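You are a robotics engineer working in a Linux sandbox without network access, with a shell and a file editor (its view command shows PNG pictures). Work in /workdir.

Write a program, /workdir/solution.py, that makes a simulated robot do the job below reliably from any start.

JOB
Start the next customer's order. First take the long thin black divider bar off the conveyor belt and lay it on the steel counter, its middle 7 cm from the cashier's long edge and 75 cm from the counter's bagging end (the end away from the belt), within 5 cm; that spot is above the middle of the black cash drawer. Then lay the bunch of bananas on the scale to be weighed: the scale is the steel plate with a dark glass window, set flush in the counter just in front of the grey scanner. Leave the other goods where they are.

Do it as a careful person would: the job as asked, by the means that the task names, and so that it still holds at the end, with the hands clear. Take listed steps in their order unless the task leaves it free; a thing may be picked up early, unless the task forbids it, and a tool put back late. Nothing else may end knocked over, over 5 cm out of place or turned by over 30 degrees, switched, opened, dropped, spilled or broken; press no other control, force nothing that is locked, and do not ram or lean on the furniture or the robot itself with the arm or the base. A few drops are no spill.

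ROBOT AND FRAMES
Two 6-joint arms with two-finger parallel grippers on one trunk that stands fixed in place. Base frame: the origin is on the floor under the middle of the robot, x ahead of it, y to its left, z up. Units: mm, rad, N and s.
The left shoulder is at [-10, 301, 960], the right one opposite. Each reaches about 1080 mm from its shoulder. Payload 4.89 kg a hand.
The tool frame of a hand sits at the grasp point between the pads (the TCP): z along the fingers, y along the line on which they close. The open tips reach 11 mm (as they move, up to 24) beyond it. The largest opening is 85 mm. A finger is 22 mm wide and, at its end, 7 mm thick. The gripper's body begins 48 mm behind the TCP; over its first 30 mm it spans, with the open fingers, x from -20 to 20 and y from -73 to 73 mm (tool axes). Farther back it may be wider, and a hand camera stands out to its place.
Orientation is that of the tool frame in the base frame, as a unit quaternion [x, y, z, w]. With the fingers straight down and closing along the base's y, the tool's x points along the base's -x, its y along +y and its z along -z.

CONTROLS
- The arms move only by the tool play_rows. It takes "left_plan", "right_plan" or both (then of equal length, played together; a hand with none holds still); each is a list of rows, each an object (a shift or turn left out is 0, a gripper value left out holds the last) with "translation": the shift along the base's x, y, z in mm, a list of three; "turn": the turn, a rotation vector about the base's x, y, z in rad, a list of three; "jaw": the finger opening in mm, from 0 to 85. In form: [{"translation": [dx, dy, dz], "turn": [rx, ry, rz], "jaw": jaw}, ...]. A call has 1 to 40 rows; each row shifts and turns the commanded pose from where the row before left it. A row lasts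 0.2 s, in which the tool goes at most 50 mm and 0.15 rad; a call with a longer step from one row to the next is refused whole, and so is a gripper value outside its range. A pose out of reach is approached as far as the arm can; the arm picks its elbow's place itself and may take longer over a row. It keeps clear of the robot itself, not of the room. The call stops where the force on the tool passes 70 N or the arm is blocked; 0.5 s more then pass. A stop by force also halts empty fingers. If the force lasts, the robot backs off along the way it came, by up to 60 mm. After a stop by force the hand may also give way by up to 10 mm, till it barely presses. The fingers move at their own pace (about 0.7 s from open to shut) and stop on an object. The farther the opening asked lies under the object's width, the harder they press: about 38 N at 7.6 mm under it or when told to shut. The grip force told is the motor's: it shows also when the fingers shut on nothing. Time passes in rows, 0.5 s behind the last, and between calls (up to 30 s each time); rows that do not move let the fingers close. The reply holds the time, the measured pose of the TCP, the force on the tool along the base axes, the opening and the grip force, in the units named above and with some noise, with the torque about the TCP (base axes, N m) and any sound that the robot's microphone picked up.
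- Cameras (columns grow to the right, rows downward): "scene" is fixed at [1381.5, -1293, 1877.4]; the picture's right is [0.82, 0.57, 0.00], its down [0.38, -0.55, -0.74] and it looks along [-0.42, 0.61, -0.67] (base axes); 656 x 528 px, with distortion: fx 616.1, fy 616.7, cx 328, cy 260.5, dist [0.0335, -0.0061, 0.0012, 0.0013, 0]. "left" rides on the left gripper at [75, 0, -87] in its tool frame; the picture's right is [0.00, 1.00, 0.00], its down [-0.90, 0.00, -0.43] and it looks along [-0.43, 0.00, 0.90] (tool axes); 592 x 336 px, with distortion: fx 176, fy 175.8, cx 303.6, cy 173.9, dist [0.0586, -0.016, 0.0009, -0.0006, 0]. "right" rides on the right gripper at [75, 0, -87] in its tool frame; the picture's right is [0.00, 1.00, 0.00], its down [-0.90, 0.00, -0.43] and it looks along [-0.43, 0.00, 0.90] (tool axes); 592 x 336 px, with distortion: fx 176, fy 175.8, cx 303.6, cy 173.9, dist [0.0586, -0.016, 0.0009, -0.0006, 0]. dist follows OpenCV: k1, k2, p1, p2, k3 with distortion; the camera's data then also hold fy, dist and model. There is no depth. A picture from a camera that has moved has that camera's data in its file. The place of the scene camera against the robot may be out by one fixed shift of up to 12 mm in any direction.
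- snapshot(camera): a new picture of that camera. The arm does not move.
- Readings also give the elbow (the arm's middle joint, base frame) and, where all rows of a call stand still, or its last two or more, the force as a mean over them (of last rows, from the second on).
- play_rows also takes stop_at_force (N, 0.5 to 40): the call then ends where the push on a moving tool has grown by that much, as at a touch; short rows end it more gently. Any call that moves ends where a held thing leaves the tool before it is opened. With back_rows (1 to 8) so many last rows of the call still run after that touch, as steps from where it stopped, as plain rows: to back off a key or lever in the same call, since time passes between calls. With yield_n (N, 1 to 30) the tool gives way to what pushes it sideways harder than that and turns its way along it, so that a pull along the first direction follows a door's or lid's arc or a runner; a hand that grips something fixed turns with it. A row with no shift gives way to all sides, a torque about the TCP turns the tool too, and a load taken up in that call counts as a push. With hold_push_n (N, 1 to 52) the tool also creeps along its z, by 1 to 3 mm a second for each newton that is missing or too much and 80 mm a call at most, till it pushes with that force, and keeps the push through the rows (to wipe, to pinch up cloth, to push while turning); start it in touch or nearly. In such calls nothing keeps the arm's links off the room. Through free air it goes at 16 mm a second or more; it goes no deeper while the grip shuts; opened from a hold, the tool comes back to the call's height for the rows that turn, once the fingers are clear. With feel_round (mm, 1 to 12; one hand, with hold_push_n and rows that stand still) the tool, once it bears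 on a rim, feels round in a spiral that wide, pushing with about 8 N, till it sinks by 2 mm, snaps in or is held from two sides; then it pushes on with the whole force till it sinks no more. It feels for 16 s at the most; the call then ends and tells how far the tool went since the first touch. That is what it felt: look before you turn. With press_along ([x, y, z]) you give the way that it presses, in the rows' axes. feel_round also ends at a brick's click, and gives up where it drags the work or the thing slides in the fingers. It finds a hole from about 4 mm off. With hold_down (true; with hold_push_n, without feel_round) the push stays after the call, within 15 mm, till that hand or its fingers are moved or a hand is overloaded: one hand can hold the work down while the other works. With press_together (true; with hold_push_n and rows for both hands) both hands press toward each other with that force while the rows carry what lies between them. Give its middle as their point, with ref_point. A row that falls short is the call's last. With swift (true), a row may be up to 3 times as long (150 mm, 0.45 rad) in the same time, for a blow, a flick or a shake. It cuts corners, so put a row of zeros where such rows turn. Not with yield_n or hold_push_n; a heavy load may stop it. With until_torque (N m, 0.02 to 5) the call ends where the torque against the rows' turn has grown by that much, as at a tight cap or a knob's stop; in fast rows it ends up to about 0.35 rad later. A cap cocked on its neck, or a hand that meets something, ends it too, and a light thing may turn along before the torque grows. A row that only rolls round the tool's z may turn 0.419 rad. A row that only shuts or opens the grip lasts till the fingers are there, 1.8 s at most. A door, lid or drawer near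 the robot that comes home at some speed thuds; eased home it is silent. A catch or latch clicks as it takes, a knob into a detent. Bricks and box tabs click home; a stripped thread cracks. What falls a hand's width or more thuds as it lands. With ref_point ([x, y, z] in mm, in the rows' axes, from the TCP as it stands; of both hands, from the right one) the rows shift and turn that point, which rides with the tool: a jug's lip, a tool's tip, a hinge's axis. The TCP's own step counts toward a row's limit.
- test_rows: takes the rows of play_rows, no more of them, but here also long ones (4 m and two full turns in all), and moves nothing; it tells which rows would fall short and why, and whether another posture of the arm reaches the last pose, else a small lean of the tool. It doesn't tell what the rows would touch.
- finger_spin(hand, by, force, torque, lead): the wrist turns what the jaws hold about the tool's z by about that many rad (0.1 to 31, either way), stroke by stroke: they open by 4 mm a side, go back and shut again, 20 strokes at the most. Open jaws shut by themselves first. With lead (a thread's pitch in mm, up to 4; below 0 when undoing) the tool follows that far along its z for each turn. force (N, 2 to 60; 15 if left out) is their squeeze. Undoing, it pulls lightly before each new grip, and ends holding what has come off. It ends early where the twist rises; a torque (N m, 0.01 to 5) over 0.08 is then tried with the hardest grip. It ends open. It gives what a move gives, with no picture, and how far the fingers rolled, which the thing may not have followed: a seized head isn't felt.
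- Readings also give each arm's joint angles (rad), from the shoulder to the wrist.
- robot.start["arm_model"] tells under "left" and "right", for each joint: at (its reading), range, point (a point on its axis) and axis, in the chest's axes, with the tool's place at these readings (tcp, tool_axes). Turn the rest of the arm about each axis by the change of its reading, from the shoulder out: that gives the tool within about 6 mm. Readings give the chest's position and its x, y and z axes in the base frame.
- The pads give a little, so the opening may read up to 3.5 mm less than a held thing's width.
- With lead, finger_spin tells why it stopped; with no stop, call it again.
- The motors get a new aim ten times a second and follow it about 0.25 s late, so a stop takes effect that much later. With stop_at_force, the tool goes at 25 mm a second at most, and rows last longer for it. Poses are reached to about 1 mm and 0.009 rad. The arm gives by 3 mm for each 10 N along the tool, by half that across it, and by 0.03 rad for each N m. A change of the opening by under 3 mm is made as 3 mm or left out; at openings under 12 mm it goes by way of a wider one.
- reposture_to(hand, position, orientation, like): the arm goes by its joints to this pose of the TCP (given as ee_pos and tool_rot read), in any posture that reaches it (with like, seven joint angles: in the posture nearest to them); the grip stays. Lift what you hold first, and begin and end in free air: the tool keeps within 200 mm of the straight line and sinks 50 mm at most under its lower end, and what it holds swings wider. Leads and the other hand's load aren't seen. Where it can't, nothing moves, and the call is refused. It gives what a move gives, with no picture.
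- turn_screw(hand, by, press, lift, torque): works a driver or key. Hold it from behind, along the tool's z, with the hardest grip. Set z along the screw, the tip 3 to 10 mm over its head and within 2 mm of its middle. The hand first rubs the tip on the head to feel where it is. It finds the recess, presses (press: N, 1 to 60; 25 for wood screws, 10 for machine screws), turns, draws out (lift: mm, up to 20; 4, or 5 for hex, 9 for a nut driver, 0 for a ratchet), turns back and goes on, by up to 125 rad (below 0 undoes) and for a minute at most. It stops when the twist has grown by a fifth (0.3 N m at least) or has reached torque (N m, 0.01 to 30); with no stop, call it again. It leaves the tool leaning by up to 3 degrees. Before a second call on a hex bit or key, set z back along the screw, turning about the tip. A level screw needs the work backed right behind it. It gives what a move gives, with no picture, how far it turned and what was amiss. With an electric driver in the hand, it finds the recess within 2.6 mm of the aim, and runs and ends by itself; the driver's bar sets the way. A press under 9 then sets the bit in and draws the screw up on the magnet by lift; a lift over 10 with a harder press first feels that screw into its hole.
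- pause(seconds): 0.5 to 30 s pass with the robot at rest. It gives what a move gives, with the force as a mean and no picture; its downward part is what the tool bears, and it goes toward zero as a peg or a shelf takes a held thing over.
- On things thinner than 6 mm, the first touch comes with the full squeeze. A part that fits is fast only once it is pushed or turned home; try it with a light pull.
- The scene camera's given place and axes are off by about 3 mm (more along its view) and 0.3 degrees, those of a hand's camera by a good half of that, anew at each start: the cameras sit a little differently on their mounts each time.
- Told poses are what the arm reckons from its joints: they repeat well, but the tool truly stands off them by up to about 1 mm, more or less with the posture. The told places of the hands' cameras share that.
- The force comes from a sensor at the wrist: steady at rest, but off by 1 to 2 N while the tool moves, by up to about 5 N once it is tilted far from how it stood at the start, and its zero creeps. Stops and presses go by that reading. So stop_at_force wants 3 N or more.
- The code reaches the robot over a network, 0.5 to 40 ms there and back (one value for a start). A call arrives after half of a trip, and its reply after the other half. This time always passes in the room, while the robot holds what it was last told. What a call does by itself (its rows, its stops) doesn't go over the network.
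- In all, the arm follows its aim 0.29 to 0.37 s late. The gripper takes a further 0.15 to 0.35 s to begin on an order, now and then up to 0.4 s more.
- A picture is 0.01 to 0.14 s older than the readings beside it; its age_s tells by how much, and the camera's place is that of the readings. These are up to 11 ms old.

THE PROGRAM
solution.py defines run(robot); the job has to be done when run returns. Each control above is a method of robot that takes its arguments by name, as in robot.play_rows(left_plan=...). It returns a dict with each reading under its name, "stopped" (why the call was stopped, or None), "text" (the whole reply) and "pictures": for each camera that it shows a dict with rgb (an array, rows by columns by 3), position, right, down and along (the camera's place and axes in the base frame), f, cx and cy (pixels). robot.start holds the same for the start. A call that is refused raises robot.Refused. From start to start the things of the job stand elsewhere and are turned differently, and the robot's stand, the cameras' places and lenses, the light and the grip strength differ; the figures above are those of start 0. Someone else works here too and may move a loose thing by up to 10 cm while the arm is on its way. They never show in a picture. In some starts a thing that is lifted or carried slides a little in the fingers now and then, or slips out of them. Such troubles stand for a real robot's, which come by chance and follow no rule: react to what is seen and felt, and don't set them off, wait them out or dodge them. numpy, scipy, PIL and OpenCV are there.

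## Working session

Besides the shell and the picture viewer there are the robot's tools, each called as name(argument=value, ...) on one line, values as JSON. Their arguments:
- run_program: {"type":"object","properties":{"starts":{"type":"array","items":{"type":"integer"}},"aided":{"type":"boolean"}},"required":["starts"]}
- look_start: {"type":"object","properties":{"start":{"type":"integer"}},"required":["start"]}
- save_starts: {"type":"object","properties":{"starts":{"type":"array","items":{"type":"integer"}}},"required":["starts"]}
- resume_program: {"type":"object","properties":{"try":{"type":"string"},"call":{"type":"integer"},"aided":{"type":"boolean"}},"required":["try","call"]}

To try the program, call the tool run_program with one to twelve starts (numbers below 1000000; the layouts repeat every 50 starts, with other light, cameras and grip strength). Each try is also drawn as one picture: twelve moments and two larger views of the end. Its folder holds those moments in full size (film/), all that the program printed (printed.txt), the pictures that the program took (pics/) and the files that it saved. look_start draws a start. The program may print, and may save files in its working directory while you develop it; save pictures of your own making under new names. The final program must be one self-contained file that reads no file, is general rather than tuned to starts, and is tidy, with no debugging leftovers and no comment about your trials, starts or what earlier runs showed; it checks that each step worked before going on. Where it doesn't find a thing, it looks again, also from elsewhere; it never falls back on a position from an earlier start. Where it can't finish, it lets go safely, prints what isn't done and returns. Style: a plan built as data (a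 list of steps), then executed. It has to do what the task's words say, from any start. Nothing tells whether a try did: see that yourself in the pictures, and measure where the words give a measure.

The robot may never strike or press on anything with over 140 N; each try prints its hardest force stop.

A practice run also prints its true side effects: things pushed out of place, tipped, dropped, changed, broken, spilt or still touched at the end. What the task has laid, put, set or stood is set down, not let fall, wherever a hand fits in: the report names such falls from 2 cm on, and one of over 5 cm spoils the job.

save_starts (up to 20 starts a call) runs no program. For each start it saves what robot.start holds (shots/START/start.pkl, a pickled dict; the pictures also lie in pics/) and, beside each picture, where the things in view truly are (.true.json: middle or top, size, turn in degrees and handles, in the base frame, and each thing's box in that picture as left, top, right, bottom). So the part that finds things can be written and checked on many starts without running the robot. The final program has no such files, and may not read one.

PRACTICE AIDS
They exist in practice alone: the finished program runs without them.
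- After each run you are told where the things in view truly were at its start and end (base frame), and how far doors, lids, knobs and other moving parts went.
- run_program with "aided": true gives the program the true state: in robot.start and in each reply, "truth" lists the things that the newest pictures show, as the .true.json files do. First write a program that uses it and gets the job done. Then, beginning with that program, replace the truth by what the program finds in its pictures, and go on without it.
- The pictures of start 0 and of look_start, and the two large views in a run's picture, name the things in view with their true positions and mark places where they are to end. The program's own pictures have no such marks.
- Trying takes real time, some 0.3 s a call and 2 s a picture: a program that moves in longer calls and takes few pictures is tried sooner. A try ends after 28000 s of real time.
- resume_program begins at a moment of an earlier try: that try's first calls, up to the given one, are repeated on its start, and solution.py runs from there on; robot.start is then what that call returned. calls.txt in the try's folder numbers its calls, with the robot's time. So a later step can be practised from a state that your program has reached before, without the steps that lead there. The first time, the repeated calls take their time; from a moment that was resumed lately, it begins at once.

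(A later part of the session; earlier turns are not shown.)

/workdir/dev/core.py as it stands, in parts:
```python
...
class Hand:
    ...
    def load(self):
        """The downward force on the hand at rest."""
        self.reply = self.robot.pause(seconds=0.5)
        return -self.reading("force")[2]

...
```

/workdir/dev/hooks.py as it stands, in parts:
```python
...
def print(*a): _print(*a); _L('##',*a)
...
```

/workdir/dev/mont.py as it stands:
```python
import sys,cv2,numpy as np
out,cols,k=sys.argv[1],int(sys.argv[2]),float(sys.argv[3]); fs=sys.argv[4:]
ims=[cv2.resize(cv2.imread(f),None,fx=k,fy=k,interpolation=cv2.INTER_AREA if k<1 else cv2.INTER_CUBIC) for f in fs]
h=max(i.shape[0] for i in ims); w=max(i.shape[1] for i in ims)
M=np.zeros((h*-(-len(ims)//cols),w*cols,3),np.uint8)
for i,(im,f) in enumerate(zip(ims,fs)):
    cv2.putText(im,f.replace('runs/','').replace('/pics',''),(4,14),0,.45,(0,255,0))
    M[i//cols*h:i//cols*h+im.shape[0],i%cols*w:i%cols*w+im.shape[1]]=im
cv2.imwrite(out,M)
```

```bash
cd /workdir && wc -l dev/core.py && cat dev/core.py
```

```text
799 dev/core.py
"""Checkout job: lay the divider bar on the counter, then the bananas on the scale.

The left hand only looks; the right hand does the work.  Lengths are in mm and angles in
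rad.  A thing's pose on the counter is (x, y, yaw) in the base frame.  A hand's pose is
(x, y, z, yaw, tilt): its fingers point down and lean by `tilt` toward `yaw`.
"""
from typing import NamedTuple

import cv2
import numpy as np
from scipy.ndimage import map_coordinates
from scipy.optimize import least_squares
from scipy.spatial.transform import Rotation

# The counter's frame stands on the corner of the cashier's edge and the bagging end:
# x runs across the counter, y along it and out past that end.
COUNTER_Z = 870.0
BAR_GOAL = (70.0, -750.0)
BAR_TOLERANCE = 25.0

# Shapes, each in its own frame.  A rectangle is (x from, x to, y from, y to).
BAR_LENGTH, BAR_SIDE = 360.0, 28.0
PLATE_HALF = (149.0, 111.0)
WINDOW = (-46, 80, -53, 53)
SCANNER = (152, 380, -88, 88)
# Half of the bunch as chains of spheres (x toward the crown, y, z, radius).
BUNCH_CHAINS = (
    ((80, 3, 56, 5), (64, 3, 37, 6), (41, 6, 23, 15), (5, 10, 17, 17),
     (-30, 14, 21, 18), (-65, 16, 37, 14), (-79, 18, 50, 6)),
    ((80, 7, 56, 5), (64, 6, 38, 6), (40, 11, 24, 16), (7, 25, 18, 17),
     (-28, 37, 25, 18), (-54, 47, 37, 15), (-67, 52, 49, 7)),
    ((95, 0, 68, 6), (92, 17, 66, 6)),
)

CARRY_HEIGHT = 25.0      # of a carried thing over the counter
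TRAVEL_HEIGHT = 160.0    # of the empty hand over the counter
HOVER = 65.0             # of the hand before a grip, back along its fingers
TOUCH_N = 5.0
JAW_STEP = 3.05          # the least change of opening that the gripper makes
JAW_STIFFNESS = 6.0      # at most, in N for each mm that the jaws are kept from closing
FRUIT_GRIP_N = 11.0      # carries the bunch by its neck without bruising it
HAND_HALF_WIDTH = 72.0
BAR_HOLDS = (-70, -100, -130, -160)  # from the bar's middle; from each its end stays in sight


class Trouble(Exception):
    """An action didn't have the effect that it should."""


# ---------------------------------------------------------------- geometry

def unit(yaw):
    return np.array([np.cos(yaw), np.sin(yaw)])


def wrap(angle, low=-np.pi, period=2 * np.pi):
    return (angle - low) % period + low


def turned(points, yaw):
    x, y = np.moveaxis(np.asarray(points, float), -1, 0)
    return np.stack([x * np.cos(yaw) - y * np.sin(yaw), x * np.sin(yaw) + y * np.cos(yaw)], -1)


def to_base(pose, points):
    """Points (x, y) given in the frame of `pose`, in the base frame."""
    return turned(points, pose[2]) + pose[:2]


def to_local(pose, points):
    """Points (x, y) of the base frame, in the frame of `pose`."""
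    return turned(np.subtract(points, pose[:2]), -pose[2])


def with_last(points, last):
    """Points (x, y) with a third value, a height or a yaw, added."""
    points = np.asarray(points, float)
    return np.concatenate([points, np.broadcast_to(last, points.shape[:-1])[..., None]], -1)


def grid(xs, ys):
    return np.stack(np.meshgrid(xs, ys), -1)


def distance(a, b):
    return float(np.linalg.norm(np.subtract(a[:2], b[:2])))


def in_between(stops, parts):
    """The path through `stops`, with each leg cut into so many parts."""
    legs = [np.linspace(a, b, parts, endpoint=False) for a, b in zip(stops, stops[1:])]
    return np.vstack(legs + [stops[-1]])


BUNCH = np.vstack([in_between(chain, 4) * (1, side, 1, 1)
                   for chain in BUNCH_CHAINS for side in (1, -1)])
# Points round the bar, each with the outward direction there.
BAR_RIM = np.array([side * np.array(point) for side in (1, -1) for point in
                    [(x * BAR_LENGTH, BAR_SIDE / 2, 0, 1) for x in np.linspace(-0.485, 0.485, 51)]
                    + [(BAR_LENGTH / 2, y * BAR_SIDE, 1, 0) for y in np.linspace(-0.32, 0.32, 8)]])


def bunch_spheres(pose):
    return with_last(to_base(pose, BUNCH[:, :2]), COUNTER_Z + BUNCH[:, 2])


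# ---------------------------------------------------------------- pictures

class View:
    """A picture with its camera.  `jaw` is the opening of the hand that the camera rides on."""

    def __init__(self, picture, jaw=None):
        self.position = np.asarray(picture["position"], float)
        self.axes = np.array([picture[name] for name in ("right", "down", "along")], float)
        self.focal = np.array([picture["f"], picture.get("fy", picture["f"])])
        self.centre = np.array([picture["cx"], picture["cy"]])
        self.dist = np.asarray(picture.get("dist", np.zeros(5)), float)
        self.rgb = cv2.GaussianBlur(np.asarray(picture["rgb"], np.float32), (0, 0), 0.7)
        self.light = np.log(self.rgb.mean(2) + 8)
        down, right = np.gradient(self.light)
        self.slope = right + 1j * down  # of the light, per pixel
        self.plain = ~self.coloured() / (1 + (np.abs(self.slope) / 0.06) ** 2)
        self.clear = np.ones(self.light.shape, bool)
        if jaw is not None:
            self.clear = ~self._gripper(jaw)

    def _gripper(self, jaw):
        rows, columns = self.light.shape
        spot = (grid(np.arange(columns), np.arange(rows)) - self.centre) / self.focal
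        beside, down = np.abs(spot[..., 0]) - 0.004 * jaw, spot[..., 1]
        fingers = (beside > -0.03) & (down > 0.13 + 0.3 * np.maximum(0, beside - 0.25))
        return fingers | (down > 0.62)

    def pixels(self, points):
        """Where points of the base frame show; far outside the picture if they can't."""
        seen = (points - self.position) @ self.axes.T
        depth = np.maximum(seen[..., 2], 1e-3)
        x, y = seen[..., 0] / depth, seen[..., 1] / depth
        k1, k2, p1, p2, k3 = self.dist
        r2 = x * x + y * y
        gain = 1 + r2 * (k1 + r2 * (k2 + r2 * k3))
        bent = np.stack([x * gain + 2 * p1 * x * y + p2 * (r2 + 2 * x * x),
                         y * gain + 2 * p2 * x * y + p1 * (r2 + 2 * y * y)], -1)
        return np.where((r2 < 4)[..., None], bent * self.focal + self.centre, -1e4)

    def rays(self, pixels):
        bent = ((np.asarray(pixels, float) - self.centre) / self.focal).reshape(-1, 1, 2)
        rays = with_last(cv2.undistortPoints(bent, np.eye(3), self.dist)[:, 0], 1) @ self.axes
        return rays / np.linalg.norm(rays, axis=1, keepdims=True)

    def meet(self, rays, z):
        """Where rays from the camera meet the level z."""
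        reach = (z - self.position[2]) / np.minimum(rays[:, 2:], -1e-6)
        return self.position[:2] + rays[:, :2] * reach

    def read(self, image, points):
        """The image's values at points of the base frame, and which of them are in sight."""
        where = np.moveaxis(self.pixels(points), -1, 0)[::-1]
        kind = np.result_type(image, np.float32)
        return (map_coordinates(image, where, kind, order=1, mode="nearest"),
                map_coordinates(self.clear, where, order=0))

    def blue(self):
        red, green, blue = cv2.split(self.rgb)
        return (blue > 1.5 * red + 8) & (blue > 1.2 * green)

    def yellow(self):
        red, green, blue = cv2.split(self.rgb)
        return ((np.minimum(red, green) - blue > 0.3 * np.maximum(red, green))
                & (red > 0.85 * green) & (green > 0.68 * red) & (red > 55))

    def coloured(self):
        return np.ptp(self.rgb, axis=2) > 0.4 * self.rgb.max(2) + 6


class Map:
    """A square of a view, redrawn as from straight above for things at one height."""

    def __init__(self, view, middle, half, step, height=0.0):
        ticks = np.arange(-half, half + 1, step)
        self.view, self.step = view, step
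        self.points = with_last(grid(middle[0] + ticks, middle[1] + ticks), COUNTER_Z + height)

    def of(self, image):
        values, in_sight = self.view.read(image, self.points)
        return values * in_sight

    def dark(self, width, contrast):
        """From 0 to 1, how surely a spot belongs to something dark and narrower than `width`."""
        light, in_sight = self.view.read(self.view.light, self.points)
        disc = cv2.getStructuringElement(cv2.MORPH_ELLIPSE, (int(width / self.step) | 1,) * 2)
        depth = cv2.morphologyEx(light, cv2.MORPH_BLACKHAT, disc)
        return np.minimum(depth / contrast, 1) * in_sight

    def match(self, pattern, yaws):
        """The best (score, pose) at each yaw, best first.

        A pattern lists (layer, rectangle, weight); a pose scores the weighted sum of the
        layers' means over their rectangles.
        """
        half = int(1.42 * max(np.abs(box).max() for _, box, _ in pattern) / self.step) + 1
        ticks = np.arange(-half, half + 1) * self.step
        found = []
        for yaw in yaws:
            x, y = np.moveaxis(to_local((0, 0, yaw), grid(ticks, ticks)), -1, 0)
            score = 0
            for layer, (x0, x1, y0, y1), weight in pattern:
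                inside = (x >= x0) & (x <= x1) & (y >= y0) & (y <= y1)
                score += cv2.filter2D(layer, -1, inside * (weight / inside.sum()),
                                      borderType=cv2.BORDER_CONSTANT)
            best = np.unravel_index(score.argmax(), score.shape)
            found.append((float(score[best]), with_last(self.points[best][:2], yaw)))
        return sorted(found, key=lambda item: -item[0])


# ---------------------------------------------------------------- finding things

def find_front_end(view):
    """Roughly where the blue front under the counter's top ends."""
    area = Map(view, view.position + (150, 150, 0), 600, 5)
    blue = area.of(view.blue())
    pattern = [(blue, (-25, 0, -350, 0), 1), (blue, (5, 60, -350, 0), -1),
               (blue, (-25, 60, 5, 150), -1)]
    score, pose = area.match(pattern, np.radians(np.arange(-20, 21, 2)))[0]
    return pose if score > 0.6 else None


def find_corner(view, guess):
    """The counter's frame, from a view that shows blue cabinet under both edges of the corner."""
    area = Map(view, guess, 520, 2, height=-10)
    blue = area.of(view.blue())
    pattern = [(blue, (-16, -1, -450, 0), 0.6), (blue, (1, 16, -450, 0), -0.6),
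               (blue, (0, 300, 1, 16), 0.4), (blue, (0, 300, -16, -1), -0.4)]
    score, pose = area.match(pattern, guess[2] + np.radians(np.arange(-3, 3.1, 0.25)))[0]
    return pose if score > 0.7 else None


def find_scale(view, near, yaw):
    """The scale: a thin seam round a plate with a dark window."""
    area = Map(view, near, 450, 3)
    seam, glass = area.dark(15, 0.15), area.dark(140, 0.5)
    x, y = PLATE_HALF
    pattern = [(seam, (-x - 3, -x + 3, -y, y), 0.2), (seam, (-x, x, -y - 3, -y + 3), 0.2),
               (seam, (-x, x, y - 3, y + 3), 0.2), (seam, (15 - x, -60, 15 - y, y - 15), -0.6),
               (glass, WINDOW, 0.55), (glass, (-x, x, -y, y), -0.55)]
    score, pose = area.match(pattern, [yaw])[0]
    return pose if score > 0.4 else None


def bar_evidence(view, poses):
    """For points on the outline of a bar at each pose: how surely they lie on an edge with a
    plain surface inside it (up to 1), and how many pixels each stands for."""
    rim, outward = (turned(half, poses[:, 2:]) for half in np.hsplit(BAR_RIM, 2))
    rim += poses[:, None, :2]
    side_hidden = ((view.position[:2] - rim) * outward).sum(-1) < 0
    points = with_last(rim, COUNTER_Z + BAR_SIDE * side_hidden)
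    ahead = with_last(7 * turned(outward, np.pi / 2), 0)
    stretch = (view.pixels(points + ahead) - view.pixels(points)) @ (1, 1j)
    slope, in_sight = view.read(view.slope, points)
    slope *= np.exp(-1j * np.angle(stretch))
    along, across = slope.real, slope.imag
    edge = across ** 2 / (across ** 2 + (4 * along) ** 2 + 0.02 ** 2)
    edge[across < 0] *= 0.7  # less likely, but the glossy bar can outshine the belt
    inside = with_last(rim - 0.4 * BAR_SIDE * outward, COUNTER_Z + BAR_SIDE)
    return edge * view.read(view.plain, inside)[0], np.abs(stretch) * in_sight


def fit_bar(view, guess):
    """(agreement up to 1, pose) of the bar that fits best near a guess.

    Both long sides and at least one end have to show.
    """
    pose = guess
    for step, count in ((3.0, 10), (1.5, 4), (0.5, 4)):
        ticks = np.arange(-count, count + 1) * step
        near, far = grid(ticks, ticks).reshape(-1, 2).T
        sideways = np.column_stack([0 * near, (near + far) / 2, (far - near) / BAR_LENGTH])
        lengthwise = np.outer(np.arange(-30, 31) * step, (1, 0, 0))
        for shifts in (sideways, lengthwise):
            poses = with_last(to_base(pose, shifts[:, :2]), pose[2] + shifts[:, 2])
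            edge, weight = bar_evidence(view, poses)
            strayed = np.linalg.norm(poses[:, :2] - guess[:2], axis=1)
            best = (((edge - 0.25) * weight).sum(1) - 0.3 * strayed).argmax()
            pose, edge, weight = poses[best], edge[best], weight[best]
    faces = np.array([(0, 1), (0, -1), (1, 0), (-1, 0)]) @ BAR_RIM[:, 2:].T > 0
    left, right, *ends = (edge[face] @ weight[face] / max(weight[face].sum(), 5) for face in faces)
    return float(min(left, right) * max(ends)), pose


def find_bar(view, near):
    """The divider: the end of a colourless dark streak, with an outline of the bar's size."""
    area = Map(view, near, 420, 5, height=BAR_SIDE / 2)
    dark = area.dark(70, 0.5) * (1 - area.of(view.coloured()))
    x, y = BAR_LENGTH / 2, BAR_SIDE / 2
    pattern = [(dark, (-x, 0, -y, y), 1.4), (dark, (-x - 40, 0, -y - 30, y + 30), -1.4)]
    guesses = area.match(pattern, np.radians(np.arange(0, 360, 4)))[:30]
    fits = [fit_bar(view, pose) for score, pose in guesses if score > 0.2]
    agreement, pose = max(fits, key=lambda fit: fit[0], default=(0, None))
    return pose if agreement > 0.3 else None


def track_bar(view, pose):
    """The bar from close by, if it still lies about there."""
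    agreement, pose = fit_bar(view, pose)
    return pose if agreement > 0.2 else None


def yellow_outlines(view):
    """For each yellow patch, the rays through its outline where nothing cuts it off."""
    patches = cv2.morphologyEx(view.yellow().astype(np.uint8), cv2.MORPH_CLOSE, np.ones((3, 3)))
    inner = cv2.erode(view.clear.astype(np.uint8), np.ones((5, 5)), borderValue=0)
    contours = cv2.findContours(patches, cv2.RETR_EXTERNAL, cv2.CHAIN_APPROX_NONE)[0]
    outlines = [line[inner[line[:, 0, 1], line[:, 0, 0]] > 0] for line in contours]
    return [view.rays(line) for line in outlines if len(line) > 20]


def fit_bunch(view, outlines, guess):
    """(agreement up to 1, pose) of the bunch that fits the yellow outlines best near a guess."""
    rays = np.vstack(outlines + [np.empty((0, 3))])
    middle = bunch_spheres(guess).mean(0) - view.position
    rays = rays[np.linalg.norm(np.cross(rays, middle), axis=1) < 125]
    if len(rays) < 30:
        return 0.0, guess
    rays = rays[::1 + len(rays) // 200]

    def misses(pose):
        spheres = bunch_spheres(pose) - view.position
        squares = (spheres ** 2).sum(1) - (rays @ spheres.T) ** 2
        return (np.sqrt(np.maximum(squares, 0)) - BUNCH[:, 3]).min(1)

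    pose = guess
    for slack in (8.0, 2.0):
< truncated lines 335-452 >
...s), 40):
            if self._play(rows[first:first + 40], **options):
                break
        return self.reply["stopped"]

    def _play(self, rows, **options):
        self.reply = self.robot.play_rows(**{f"{self.side}_plan": rows}, **options)
        return self.reply["stopped"]


def backed_off(pose, length):
    """A hand's pose, drawn back along its fingers."""
    yaw, tilt = pose[3:]
    return pose + length * np.array([*-np.sin(tilt) * unit(yaw), np.cos(tilt), 0, 0])


class Grip(NamedTuple):
    """How the hand sits on a thing that lies on the counter."""
    along: float     # from the thing's middle along its x
    height: float    # over the counter
    turn: float      # the hand's yaw less the thing's
    tilt: float
    opening: float   # of the jaws, to come and to leave

    def hand_pose(self, thing, lift=0.0):
        return np.array([*to_base(thing, (self.along, 0)), COUNTER_Z + self.height + lift,
                         thing[2] + self.turn, self.tilt])


# ---------------------------------------------------------------- the job

class Checkout:
    """What is known of the checkout, and the actions that the plan is made of."""

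    def __init__(self, robot):
        self.robot = robot
        self.left, self.hand = Hand(robot, "left"), Hand(robot, "right")
        self.counter = self.scale = self.bar = self.bunch = None
        self.view = None          # the right hand's latest picture
        self.grip = None          # set while the fingers stand round a thing
        self.empty_load = 0.0

    # Places and looks

    def spot(self, inward, along, yaw=0.0):
        """A pose given in the counter's frame."""
        return with_last(to_base(self.counter, (inward, along)), self.counter[2] + yaw)

    def inward(self, place):
        return to_local(self.counter, place[:2])[0]

    def along(self, place):
        return to_local(self.counter, place[:2])[1]

    def scene(self):
        return View(self.robot.snapshot(camera="scene")["pictures"]["scene"])

    def look_at(self, place):
        """Look at a place from above; the farther in it is, the more from the cashier's side."""
        inward = np.clip(self.inward(place), 120, 640)
        height, back, tilt = (np.interp(inward, (300, 600), ends)
                              for ends in ((265, 230), (55, 150), np.radians((15, 35))))
        x, y, yaw = self.spot(inward - back, self.along(place))
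        self.hand.travel(np.array([x, y, COUNTER_Z + height, yaw, tilt]))
        if self.hand.jaw < 80:
            self.hand.set_jaw(85)
        self.view = self.hand.look()
        return self.view

    def search(self, name, find, places):
        """Look at one place after another until the thing is seen."""
        for place in places:
            if place is not None:
                found = find(self.look_at(place), place)
                if found is not None and distance(found, place) > 120:
                    found = find(self.look_at(found), found)
                if found is not None:
                    return found
        raise Trouble(f"the {name} can't be found")

    def measure_counter(self):
        """Find the corner of the cashier's edge and the bagging end with the left hand."""
        def look_from(x, y):
            self.left.travel(np.array([x, y, COUNTER_Z + 330, 0, np.radians(10)]))
            return self.left.look()

        for place in ((330, 450), (300, 700), (380, 250)):
            guess = find_front_end(look_from(*place))
            if guess is not None:
                self.counter = find_corner(look_from(*to_base(guess, (-20, 200))), guess)
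                if self.counter is not None:
                    return
        raise Trouble("the counter's corner can't be found")

    def locate_scale(self):
        shoulder = self.along(self.robot.start["arm_model"]["right"]["point"][0])
        places = [self.spot(inward, shoulder + aside)
                  for inward, aside in ((430, 0), (350, 150), (350, -150), (550, 0))]
        self.scale = self.search(
            "scale", lambda view, near: find_scale(view, near, self.counter[2]), places)

    def locate_bar(self):
        beside = self.along(self.scale)
        places = [self.bar, self.spot(620, beside - 170), self.spot(560, beside - 60),
                  self.spot(560, beside - 300), self.spot(350, beside), self.spot(120, beside),
                  self.spot(*BAR_GOAL)]
        self.bar = self.search("divider bar", find_bar, places)
        self.bar[2] = wrap(self.bar[2], self.counter[2] - 0.75 * np.pi, np.pi)

    def locate_bunch(self):
        beside = self.along(self.scale)
        places = [find_bunch(self.scene(), self.spot(300, beside + 200)), self.bunch]
        places += [self.spot(200, beside + aside) for aside in (200, 0, 450)] + [self.scale]
        self.bunch = self.search("bunch of bananas", find_bunch, places)
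        self.bunch[2] = wrap(self.bunch[2])

    # Taking, carrying and setting down

    def confirm(self, thing, grip, track):
        """Look whether the place to grip still is where it was; gives the thing's pose."""
        seen = track(self.hand.look(), thing)
        if seen is None or distance(grip.hand_pose(seen), grip.hand_pose(thing)) > 15:
            raise Trouble("it no longer lies where it was seen")
        return seen

    def approach(self, thing, grip, track):
        """Bring the open fingers round a thing; gives its pose as seen from close by."""
        self.hand.set_jaw(grip.opening)
        self.hand.travel(backed_off(grip.hand_pose(thing), HOVER))
        thing = self.confirm(thing, grip, track)
        touched = self.hand.feel(grip.hand_pose(thing))
        if touched and self.hand.pose[2] > COUNTER_Z + grip.height + 5:
            raise Trouble("the fingers met something on their way down")
        self.empty_load = self.hand.load()
        self.grip = grip
        return thing

    def weight(self):
        """The weight of what hangs in the hand."""
        return self.hand.load() - self.empty_load

    def held_pose(self):
        """Where the thing in the hand is, going by the hand."""
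        x, y, _, yaw, _ = self.hand.pose
        yaw -= self.grip.turn
        return with_last((x, y) - self.grip.along * unit(yaw), yaw)

    def carry(self, aim):
        """Carry the held thing to a pose, low over the counter."""
        start = self.held_pose()
        path = in_between([start, aim], 1 + int(abs(aim[2] - start[2]) / 0.06))
        self.hand.move(*[self.grip.hand_pose(pose, CARRY_HEIGHT) for pose in path], pace=0.55)
        if not self.hand.holds:
            raise Trouble("it slipped out of the fingers")

    def lift(self):
        self.hand.move(self.grip.hand_pose(self.held_pose(), CARRY_HEIGHT), pace=0.15)

    def let_go(self):
        """Set down whatever the hand holds, open the fingers and draw them clear."""
        if self.grip is not None:
            lifted = self.hand.pose[2] > COUNTER_Z + self.grip.height + 2
            if lifted and (self.hand.holds or self.weight() > 2):
                self.hand.feel(self.grip.hand_pose(self.held_pose(), -6))
            self.hand.set_jaw(self.grip.opening)
            self.grip = None
        self.hand.rise()

    # The divider bar

    def bar_route(self, bunch, margin=0.0):
        """Stops that take the bar to its goal past the bananas, or None if they are in the way.

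        The bar is drawn out lengthwise from between the scanner and the goods, turned in the
        free space in front of the scale, and taken along the cashier's edge.
        """
        stops = [self.bar]
        heading = self.bar[2] - self.counter[2]
        if self.inward(self.bar) > 400 and abs(heading) < 0.7:
            out = (self.inward(self.bar) - 400) / np.cos(heading)
            stops.append(with_last(to_base(self.bar, (-out, 0)), self.bar[2]))
        if self.along(self.bar) < self.along(self.scale) + 100:
            hold = self.grip.along if self.grip else BAR_HOLDS[0]
            stops.append(self.spot(30 - hold, self.along(self.scale), heading))
        for lane in (BAR_GOAL[0], 55, 45):
            route = stops + [self.spot(*place, -np.pi / 2) for place in
                             ((lane, self.along(stops[-1])), (lane, BAR_GOAL[1]), BAR_GOAL)]
            if route_clearance(route, bunch) > 8 + margin:
                return route[1:]
        return None

    def clear_way(self):
        """If the bananas lie in the bar's way, move them aside by as little as will do."""
        self.locate_bunch()
        self.locate_bar()
        if self.bar_route(self.bunch) is not None:
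            return
        shifts = sorted(grid(range(0, 161, 20), range(0, 161, 20)).reshape(-1, 2),
                        key=np.linalg.norm)
        for shift in shifts:
            aside = self.spot(*to_local(self.counter, self.bunch[:2]) + shift,
                              self.bunch[2] - self.counter[2])
            if self.bar_route(aside, margin=10) is not None:
                self.take_bunch()
                self.carry_bunch_through([aside])
                self.let_go()
                self.locate_bunch()
                self.locate_bar()
                return
        raise Trouble("the bananas can't be put out of the bar's way")

    def bar_grip(self):
        """The grip nearest the bar's middle that is in reach and has room for the hand."""
        area = Map(self.view, self.bar, 300, 5)
        goods = cv2.erode(area.of(self.view.coloured()), np.ones((3, 3))) > 0.5
        scanner = to_base(self.scale, grid(np.arange(*SCANNER[:2], 8), SCANNER[2:]))
        obstacles = to_local(self.bar, np.vstack([area.points[goods][:, :2], *scanner]))
        shoulder = self.robot.start["arm_model"]["right"]["point"][0]
        tilt = np.radians(25 if self.inward(self.bar) > 350 else 0)

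        def room(grip):
            beside = np.abs(obstacles[:, 0] - grip.along + 30) < 45
            return np.abs(obstacles[beside, 1]).min(initial=HAND_HALF_WIDTH)

        grips = [Grip(along, 28, 0, tilt, 52) for along in BAR_HOLDS]
        grips = [grip for grip in grips if distance(grip.hand_pose(self.bar), shoulder) < 995]
        if not grips:
            raise Trouble("the bar is out of reach")
        return max(grips, key=room)

    def take_bar(self):
        self.bar = self.approach(self.bar, self.bar_grip(), track_bar)
        self.hand.set_jaw(0)
        if not self.hand.holds or abs(self.hand.reading("width") - BAR_SIDE) > 5:
            raise Trouble("the fingers didn't close on the bar")
        self.lift()

    def carry_bar(self):
        seen = find_bunch(self.scene(), self.bunch)
        if seen is not None and distance(seen, self.bunch) > 25:
            self.bunch = seen
        route = self.bar_route(self.bunch)
        if route is None:
            raise Trouble("the bananas lie in the bar's way")
        try:
            for stop in route:
                self.carry(stop)
        finally:
            self.bar = self.held_pose()

    def check_bar(self):
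        self.locate_bar()
        miss = distance(self.bar, self.spot(*BAR_GOAL))
        if miss > BAR_TOLERANCE:
            raise Trouble(f"the bar lies {miss:.0f} mm from its goal")

    # The bananas

    def take_bunch(self):
        """Take the bunch by its neck: the fruit would wedge itself out of the fingers."""
        yaw = self.bunch[2]
        turn = 0 if abs(yaw) < np.radians(125) else -np.pi * np.sign(yaw)
        self.bunch = self.approach(self.bunch, Grip(68, 38, turn, 0, 64), track_bunch)
        if turn == 0:  # from the other side, the crown now hides the fruit
            self.confirm(self.bunch, self.grip, track_bunch)
        self.hand.squeeze(FRUIT_GRIP_N)
        if not self.hand.holds or not 22 < self.hand.reading("width") < 43:
            raise Trouble("the fingers didn't close on the bananas' neck")
        self.lift()

    def carry_bunch_through(self, stops):
        try:
            for stop in stops:
                if self.weight() < 3.5:
                    raise Trouble("the hand doesn't bear the bananas' weight")
                if self.hand.reading("grip_force") < 5:
                    self.hand.set_jaw(self.hand.jaw - JAW_STEP)
                self.carry(stop)
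        finally:
            self.bunch = self.held_pose()

    def carry_bunch(self):
        """To the scale, turned in front of it so that the crown points to the cashier."""
        yaw = self.bunch[2] - self.counter[2]
        final = -self.grip.turn if self.grip.turn else np.copysign(np.radians(150), yaw)
        stops = [with_last(self.scale[:2], self.counter[2] + final)]
        if abs(self.along(self.bunch) - self.along(self.scale)) > 60 or abs(final - yaw) > 0.7:
            stops[:0] = [self.spot(250, self.along(self.scale), angle) for angle in (yaw, final)]
        self.carry_bunch_through(stops)

    def check_bunch(self):
        self.locate_bunch()
        extent = np.abs(to_local(self.scale, bunch_spheres(self.bunch)[:, :2])) + BUNCH[:, 3:]
        if (extent > PLATE_HALF).any():
            raise Trouble("the bananas reach over the scale's edge")


def route_clearance(route, bunch):
    """The least gap between the bananas and the bar, with the fingers on it, along a route."""
    fruit = bunch_spheres(bunch)[:, :2]
    gaps = []
    for pose in in_between(route, 20):
        offsets = np.abs(to_local(pose, fruit))
        for half in ((BAR_LENGTH / 2, BAR_SIDE / 2), (BAR_LENGTH / 4, BAR_SIDE)):
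            gaps.append(np.linalg.norm(np.maximum(offsets - half, 0), axis=1) - BUNCH[:, 3])
    return np.min(gaps)


# ---------------------------------------------------------------- the plan

class Step(NamedTuple):
    """Actions that are run in order, and again from the first if one of them goes wrong."""
    name: str
    tries: int
    actions: tuple


PLAN = [
    Step("measure the counter", 2, (Checkout.measure_counter,)),
    Step("find the scale", 2, (Checkout.locate_scale,)),
    Step("lay the divider bar on the counter", 8,
         (Checkout.clear_way, Checkout.take_bar, Checkout.carry_bar, Checkout.let_go,
          Checkout.check_bar)),
    Step("lay the bananas on the scale", 8,
         (Checkout.locate_bunch, Checkout.take_bunch, Checkout.carry_bunch, Checkout.let_go,
          Checkout.check_bunch)),
]


def attempt(checkout, name, actions):
    try:
        for action in actions:
            action(checkout)
    except (Trouble, checkout.robot.Refused) as trouble:
        print(f"{name}: {trouble}")
        return False
    return True


def run(robot):
    checkout = Checkout(robot)
    for index, step in enumerate(PLAN):
        for _ in range(step.tries):
            if attempt(checkout, step.name, step.actions):
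                print(f"done: {step.name}")
                break
            attempt(checkout, "let go", (Checkout.let_go,))
        else:
            print("not done: " + "; ".join(rest.name for rest in PLAN[index:]))
            return
```

```bash
cd /workdir && cat dev/hooks.py dev/build.sh dev/sum.sh; ls runs | tail -30; ls dev
```

```text
# ===== development hooks
import pickle as _pk, time as _time
_log=open('log.txt','w'); _T={}; _data=[]; _last={}
def _L(*a): _log.write(' '.join(str(x) for x in a)+'\n'); _log.flush()
_print=print
def print(*a): _print(*a); _L('##',*a)
def _tp(n):
    B=_T.get(n)
    return None if B is None else np.array([*(B.get('centre') or B['top'])[:2],np.radians(B['yaw'])])
class _R:
    def __init__(s,r): s.r=r; s.start=r.start; s.Refused=r.Refused; s.u(r.start)
    def u(s,r):
        for t in r.get('truth') or []: _T[t['name']]=t
        if 'right_width' in r: _last.update(r)
        return r
    def show(s,n,r,h='right'): _L(n,r['time_s'],r[h+'_ee_pos'],'F',r[h+'_force'],'w',r[h+'_width'],r[h+'_grip_force'],'q',r[h+'_joint angles'],r['stopped'] or '',[l for l in r['text'].split('\n') if 'sound' in l or 'heard' in l] or '')
    def play_rows(s,**k):
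        h='left' if 'left_plan' in k else 'right'; r=s.u(s.r.play_rows(**k)); row=k[h+'_plan'][0]
        s.show(f"jaw{row['jaw']:.0f}" if 'jaw' in row else 'feel' if 'stop_at_force' in k else 'go',r,h); return r
    def pause(s,**k): r=s.u(s.r.pause(**k)); s.show('pause',r); return r
    def snapshot(s,camera):
        r=s.u(s.r.snapshot(camera=camera)); _data.append(['?',r['pictures'][camera],dict(_T),None if camera=='scene' else _last[camera+'_width']]); return r
def _spy(name,thing,per):
    f=globals()[name]
    def g(view,*a):
        t0=_time.process_time(); p=f(view,*a); t=_tp(thing); _data[-1][0]=(name,a)
        if t is not None and thing=='scale': t=t*[1,1,0]+([0,0,0] if name=='find_scale' else [-455,1167,0])
        e=None if p is None or t is None else np.r_[to_local(t,p[:2]),np.degrees(wrap(p[2]-t[2],-per/2,per))].round(1)
        _L('>>',name,'scene' if _data[-1][3] is None else '',None if p is None else (p*[1,1,57.3]).round(),'err',e,'true',None if t is None else (t*[1,1,57.3]).round(),f'{_time.process_time()-t0:.1f}s')
        if _CHEAT and name=='find_bar' and t is not None and (e is None or np.abs(e).max()>20): _L('>> CHEAT'); return t
        return p
    globals()[name]=g
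for _a in (('find_front_end','scale',7),('find_corner','scale',7),('find_scale','scale',7),('find_bar','lane divider bar',np.pi),('track_bar','lane divider bar',np.pi),('find_bunch','bunch of bananas',2*np.pi),('track_bunch','bunch of bananas',2*np.pi)): _spy(*_a)
_run=run
def run(robot):
    try: _run(_R(robot))
    finally: _pk.dump(_data,open('data.pkl','wb'))
_CHEAT=False
cd /workdir; cat dev/core.py dev/hooks.py $@ > solution.py
for d in /workdir/runs/$1*; do echo "== $d"; grep -E '^(>>|##)|stopped|sound|heard' $d/log.txt | grep -vE 'front_end|done: (measure|find)' | sed -E 's/ q \[[^]]*\]//; s/ true \[[^]]*\]//; s/ +/ /g; s/; the commanded pose.*//' | cut -c1-170; done
006_start4
007_start0
007_start12
007_start15
007_start2
007_start23
007_start5
008_start1
008_start21
008_start23
009_start0
009_start12
009_start15
009_start21
009_start23
009_start4
010_start4
011_start4
012_start4
013_start4
014_start4
015_start4
016_start0
016_start3
017_start107
017_start158
017_start209
017_start260
017_start4
017_start56
build.sh
carve.py
common.py
core.py
core_v1.py
crop.py
ev.py
eva.py
evb.py
fitmodel.py
hooks.py
map.py
mini.py
mont.py
occ.npy
show.py
sum.sh
t_carry.py
t_grips.py
tri.py
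vb.py
```

```bash
cd /workdir && sed -n 330,456p dev/core.py
```

```text
    pose = guess
    for slack in (8.0, 2.0):
        pose = least_squares(lambda p: np.append(misses(p), (p - guess) * (0.1, 0.1, 10)), pose,
                             x_scale=(1, 1, 0.015), loss="cauchy", f_scale=slack, max_nfev=25).x
    yellow, in_sight = view.read(view.yellow(), bunch_spheres(pose))
    filled = yellow[in_sight].sum() / max(in_sight.sum(), 10)
    return float(filled * np.mean(np.abs(misses(pose)) < 4)), pose


def find_bunch(view, near):
    """The bananas: a yellow patch with the outline of the bunch."""
    outlines = yellow_outlines(view)
    fits = []
    for rays in outlines:
        middle, radius = cv2.minEnclosingCircle(view.meet(rays, COUNTER_Z + 35).astype(np.float32))
        if 55 < radius < 140 and distance(middle, near) < 450:
            fits += [fit_bunch(view, outlines, with_last(middle, yaw))
                     for yaw in np.arange(0, 2 * np.pi, np.pi / 4)]
    agreement, pose = max(fits, key=lambda fit: fit[0], default=(0, None))
    return pose if agreement > 0.6 else None


def track_bunch(view, pose):
    """The bananas from close by, if they still lie about there."""
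    agreement, pose = fit_bunch(view, yellow_outlines(view), pose)
    return pose if agreement > 0.4 else None


# ---------------------------------------------------------------- hands

def tool_rotation(yaw, tilt):
    return Rotation.from_euler("ZY", [yaw, np.pi - tilt])


class Hand:
    """One arm with its gripper and camera."""

    def __init__(self, robot, side):
        self.robot, self.side = robot, side
        self.reply = robot.start
        self.jaw = min(self.reading("width"), 85.0)

    def reading(self, name):
        return self.reply[f"{self.side}_{name}"]

    @property
    def pose(self):
        _, closing, fingers = Rotation.from_quat(self.reading("tool_rot")).as_matrix().T
        yaw = np.arctan2(-closing[0], closing[1])
        tilt = np.arctan2(fingers[:2] @ unit(yaw), -fingers[2])
        return np.array([*self.reading("ee_pos"), yaw, tilt])

    @property
    def holds(self):
        return self.reading("grip_force") > 3 and self.reading("width") > 15

    def look(self):
        picture = self.robot.snapshot(camera=self.side)["pictures"][self.side]
        return View(picture, self.reading("width"))

    def load(self):
        """The downward force on the hand at rest."""
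        self.reply = self.robot.pause(seconds=0.5)
        return -self.reading("force")[2]

    def set_jaw(self, opening):
        self.jaw = float(opening)
        self._play([{"jaw": self.jaw}, {}, {}])

    def squeeze(self, force):
        """Close until the fingers press with this force, in ever finer steps so that they
        never press much harder.  A fine step is made by easing off first."""
        while self.reading("grip_force") < force and self.jaw > 16:
            step = (force + 4 - self.reading("grip_force")) / JAW_STIFFNESS
            aim = self.jaw - (JAW_STEP if self.reading("grip_force") < 1.5 else step)
            if self.jaw - aim < JAW_STEP - 0.01:
                self.set_jaw(self.jaw + JAW_STEP)
            self.set_jaw(aim)

    def move(self, *poses, pace=1.0):
        """Go through the poses in free air."""
        for path in (poses, poses[-1:]):
            stopped = self._follow(path, pace)
            if stopped:
                raise Trouble(stopped)
            if np.linalg.norm(self.pose[:3] - poses[-1][:3]) < 4:
                return
        raise Trouble(f"the {self.side} hand doesn't reach its aim")

    def feel(self, pose):
        """Go slowly toward the pose; True if a touch ended the move."""
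        return bool(self._follow([pose], 0.5, stop_at_force=TOUCH_N))

    def rise(self):
        """Draw the hand back along its fingers, clear of the goods."""
        pose = self.pose
        missing = COUNTER_Z + TRAVEL_HEIGHT - pose[2]
        if missing > 5:
            back = backed_off(pose, min(missing, HOVER))
            self.move(back, np.array([*back[:2], pose[2] + missing, *pose[3:]]))

    def travel(self, pose):
        """Go to the pose over the tops of the goods."""
        self.rise()
        above = np.array([*pose[:2], max(pose[2], COUNTER_Z + TRAVEL_HEIGHT), *pose[3:]])
        self.move(above, pose)

    def _follow(self, poses, pace, **options):
        limits = pace * np.array([40.0, 0.12])
        last = self.pose
        rotation = Rotation.from_quat(self.reading("tool_rot"))
        rows = []
        for aim in poses:
            change = [np.linalg.norm(aim[:3] - last[:3]), np.linalg.norm(aim[3:] - last[3:])]
            for pose in np.linspace(last, aim, int(max(change / limits)) + 2)[1:]:
                wanted = tool_rotation(*pose[3:])
                rows.append({"translation": (pose[:3] - last[:3]).tolist(),
                             "turn": (wanted * rotation.inv()).as_rotvec().tolist()})
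                last, rotation = pose, wanted
        for first in range(0, len(rows), 40):
            if self._play(rows[first:first + 40], **options):
                break
        return self.reply["stopped"]

    def _play(self, rows, **options):
        self.reply = self.robot.play_rows(**{f"{self.side}_plan": rows}, **options)
```

```bash
cd /workdir && sed -E 's/ q \[[^]]*\]//' runs/009_start21/log.txt | cut -c1-190 | head -50; ls runs/009_start21 runs/009_start21/film; ls shots | tr '\n' ' '
```

```text
go 3.7 [330.5, 449.6, 1200.1] F [-0.1, -0.1, -0.3] w 85.3 0.1  
>> find_front_end  [346. 675.   0.] err [ -9.  -74.6   0. ] true [355. 750.   0.] 0.4s
go 7.2 [325.7, 876.4, 1200.5] F [-0.4, -0.4, 0.0] w 85.3 0.1  
>> find_corner  [354. 753.   0.] err [-1.   3.4  0. ] true [355. 750.   0.] 3.5s
## done: measure the counter
go 13.1 [687.9, -420.1, 1119.8] F [-0.3, -0.3, 0.7] w 85.3 0.1  
>> find_scale  [ 817. -417.    0.] err [ 7. -0.  0.] true [ 810. -417.    0.] 0.1s
## done: find the scale
>> find_bunch scene None err None true [ 549. -220. -179.] 0.3s
go 15.9 [498.0, -217.1, 1135.2] F [0.2, 0.3, -0.5] w 85.3 0.0  
>> find_bunch  [ 549. -220.  181.] err [-0.4 -0.4  0. ] true [ 549. -220. -179.] 0.3s
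go 19.7 [824.8, -588.0, 1100.2] F [0.0, 1.1, 0.4] w 85.3 0.0  
>> find_bar  [ 989. -594.  342.] err [-1.7  0.8 -0.2] true [ 988. -593.  162.] 1.9s
jaw52 23.6 [824.7, -587.7, 1100.4] F [-0.1, 1.1, 0.5] w 52.5 0.0  
go 25.5 [897.5, -563.4, 956.7] F [0.2, 0.4, 1.0] w 52.5 0.1  
>> track_bar  [ 988. -594.  -18.] err [-0.7  1.3 -0.2] true [ 988. -593.  162.] 0.0s
feel 28.8 [921.8, -572.7, 897.5] F [0.0, 0.7, 0.7] w 52.5 0.0  
pause 29.8 [921.8, -572.6, 897.7] F [-0.2, 0.6, 1.0] w 52.5 0.0  
jaw0 31.7 [921.8, -572.5, 897.9] F [-0.6, 0.9, 0.5] w 27.9 37.9  
go 33.4 [921.4, -572.5, 922.2] F [-0.1, 0.3, -0.8] w 27.9 37.8  
>> find_bunch scene [ 551. -216.  180.] err [-1.7 -3.9 -0.7] true [ 549. -220. -179.] 0.2s
go 37.0 [687.8, -496.1, 923.2] F [0.6, 0.0, -0.6] w 27.9 37.6  
go 40.9 [387.3, -395.0, 923.0] F [1.0, 0.4, -0.4] w 27.9 38.3  
go 46.0 [409.3, -348.1, 923.7] F [0.1, -0.2, -1.1] w 27.9 37.5  
go 50.8 [408.8, 74.7, 922.8] F [0.9, -0.4, -0.8] w 27.9 37.6  
go 51.9 [424.3, 73.4, 923.1] F [0.7, -0.5, -1.4] w 27.9 37.6  
feel 53.4 [423.9, 73.4, 910.9] F [0.0, -0.7, -0.3] w 27.9 38.1 stopped in row 2 (right hand): the force on the tool changed by as much as was asked; the commanded pose now lies on the row's 
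jaw52 55.1 [423.9, 73.3, 910.9] F [0.1, -0.7, 0.4] w 52.1 0.2  
go 56.6 [424.5, 101.4, 1030.0] F [0.5, -0.1, -0.2] w 52.1 0.0  
go 60.2 [418.7, 2.9, 1135.3] F [-0.2, 0.9, -0.3] w 52.1 0.1  
jaw85 62.1 [418.7, 3.0, 1135.2] F [-0.4, 0.8, 0.0] w 85.3 0.1  
>> find_bar  [423.   5. 270.] err [ 0.7 -0.1 -0.4] true [423.   4.  90.] 1.8s
## done: lay the divider bar on the counter
>> find_bunch scene [ 554. -213.  156.] err [ 1.1 -5.1 -2. ] true [ 553. -218.  158.] 0.2s
go 66.5 [499.2, -213.0, 1135.0] F [-0.3, 0.7, 0.3] w 85.3 0.0  
>> find_bunch  [ 553. -217.  157.] err [ 0.4 -0.9 -0.6] true [ 553. -218.  158.] 0.3s
jaw64 68.5 [499.3, -212.8, 1135.0] F [-0.2, 0.6, 0.0] w 64.0 0.0  
go 70.4 [489.1, -190.6, 966.3] F [0.1, 0.2, -0.4] w 64.0 0.0  
>> track_bunch  None err None true [ 562. -165.  158.] 0.1s
## lay the bananas on the scale: it no longer lies where it was seen
go 71.8 [489.0, -190.6, 1030.2] F [-0.4, -0.7, -0.2] w 64.5 0.1  
>> find_bunch scene [ 572. -128.  157.] err [-0.5 -5.5 -1.7] true [ 570. -133.  159.] 0.3s
go 73.8 [518.1, -128.4, 1135.1] F [-0.4, 0.3, 0.0] w 64.0 0.2  
jaw85 75.7 [518.1, -128.4, 1135.0] F [-0.4, 0.3, 0.2] w 85.3 0.1  
>> find_bunch  [ 571. -133.  159.] err [-0.5 -0.2 -0.1] true [ 570. -133.  159.] 0.4s
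jaw64 78.0 [518.1, -128.4, 1135.0] F [-0.5, 0.3, 0.1] w 64.0 0.0  
go 79.9 [506.1, -107.7, 965.5] F [0.4, 0.3, -0.4] w 64.0 0.0  
>> track_bunch  [ 570. -133.  158.] err [-0.3 -0.4 -1. ] true [ 570. -133.  159.] 0.0s
feel 83.2 [506.5, -107.2, 901.5] F [0.0, -0.1, -0.1] w 64.0 0.2  
pause 84.2 [506.6, -107.1, 901.6] F [-0.2, -0.3, 0.0] w 64.0 0.0  
runs/009_start21:
calls.txt
data.pkl
film
film.png
log.txt
pics
printed.txt
solution.py

runs/009_start21/film:
00_0s.png
01_13s.png
02_20s.png
03_32s.png
04_41s.png
05_52s.png
06_70s.png
07_78s.png
08_88s.png
09_100s.png
10_113s.png
11_122s.png
0 1 10 11 12 13 14 15 16 17 18 19 2 20 21 22 23 24 25 26 27 28 29 3 4 5 6 7 8 9 
```

```bash
cd /workdir && python3 dev/mont.py /tmp/m.png 2 1 runs/009_start21/film/03_32s.png runs/009_start21/film/04_41s.png runs/009_start21/film/05_52s.png runs/009_start21/film/06_70s.png; python3 - <<'E'
import json,glob
for s in range(30):
    f=glob.glob(f'/workdir/shots/{s}/pics/*scene*.true.json')
    if not f: f=glob.glob(f'/workdir/shots/{s}/**/*.true.json',recursive=True)
    T={}
    for g in glob.glob(f'/workdir/shots/{s}/**/*.true.json',recursive=True):
        d=json.load(open(g))
        d=d if isinstance(d,list) else d.get('things',d)
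        for t in d: T[t['name']]=t
    b=T.get('bunch of bananas'); sc=T.get('scale')
    if b and sc:
        print(s, 's',round(b['centre'][0]-sc['top'][0]+455), 't',round(b['centre'][1]-sc['top'][1]-417),'yaw',b['yaw'],'edge',sc['top'][0]-455, 'sy',sc['top'][1])
E
```

```text
0 s 193 t -207 yaw -77.0 edge 455.0 sy -467.0
1 s 217 t -227 yaw -1.0 edge 455.0 sy -417.0
2 s 187 t -204 yaw -107.0 edge 355.0 sy -417.0
3 s 190 t -188 yaw -89.0 edge 405.0 sy -417.0
4 s 206 t -225 yaw -4.0 edge 455.0 sy -417.0
5 s 203 t -188 yaw 97.0 edge 455.0 sy -467.0
6 s 187 t -176 yaw 98.0 edge 455.0 sy -417.0
7 s 188 t -201 yaw 74.0 edge 355.0 sy -417.0
8 s 186 t -212 yaw -100.0 edge 405.0 sy -417.0
9 s 204 t -190 yaw -86.0 edge 405.0 sy -417.0
10 s 187 t -187 yaw 72.0 edge 405.0 sy -467.0
11 s 192 t -189 yaw 90.0 edge 455.0 sy -417.0
12 s 201 t -184 yaw 83.0 edge 405.0 sy -467.0
13 s 187 t -189 yaw 69.0 edge 405.0 sy -467.0
14 s 192 t -186 yaw 89.0 edge 405.0 sy -417.0
15 s 197 t -228 yaw 176.0 edge 355.0 sy -417.0
16 s 194 t -184 yaw 103.0 edge 405.0 sy -467.0
17 s 187 t -217 yaw 104.0 edge 455.0 sy -417.0
18 s 198 t -220 yaw 103.0 edge 455.0 sy -467.0
19 s 192 t -193 yaw -108.0 edge 405.0 sy -467.0
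20 s 190 t -203 yaw -70.0 edge 405.0 sy -417.0
21 s 194 t -220 yaw -179.0 edge 355.0 sy -417.0
22 s 193 t -216 yaw -105.0 edge 405.0 sy -467.0
23 s 212 t -227 yaw -6.0 edge 405.0 sy -417.0
24 s 205 t -210 yaw -90.0 edge 355.0 sy -467.0
25 s 204 t -230 yaw -90.0 edge 405.0 sy -417.0
26 s 202 t -227 yaw 178.0 edge 405.0 sy -417.0
27 s 205 t -210 yaw -90.0 edge 455.0 sy -467.0
28 s 200 t -188 yaw 86.0 edge 405.0 sy -467.0
29 s 188 t -208 yaw -103.0 edge 455.0 sy -417.0
```

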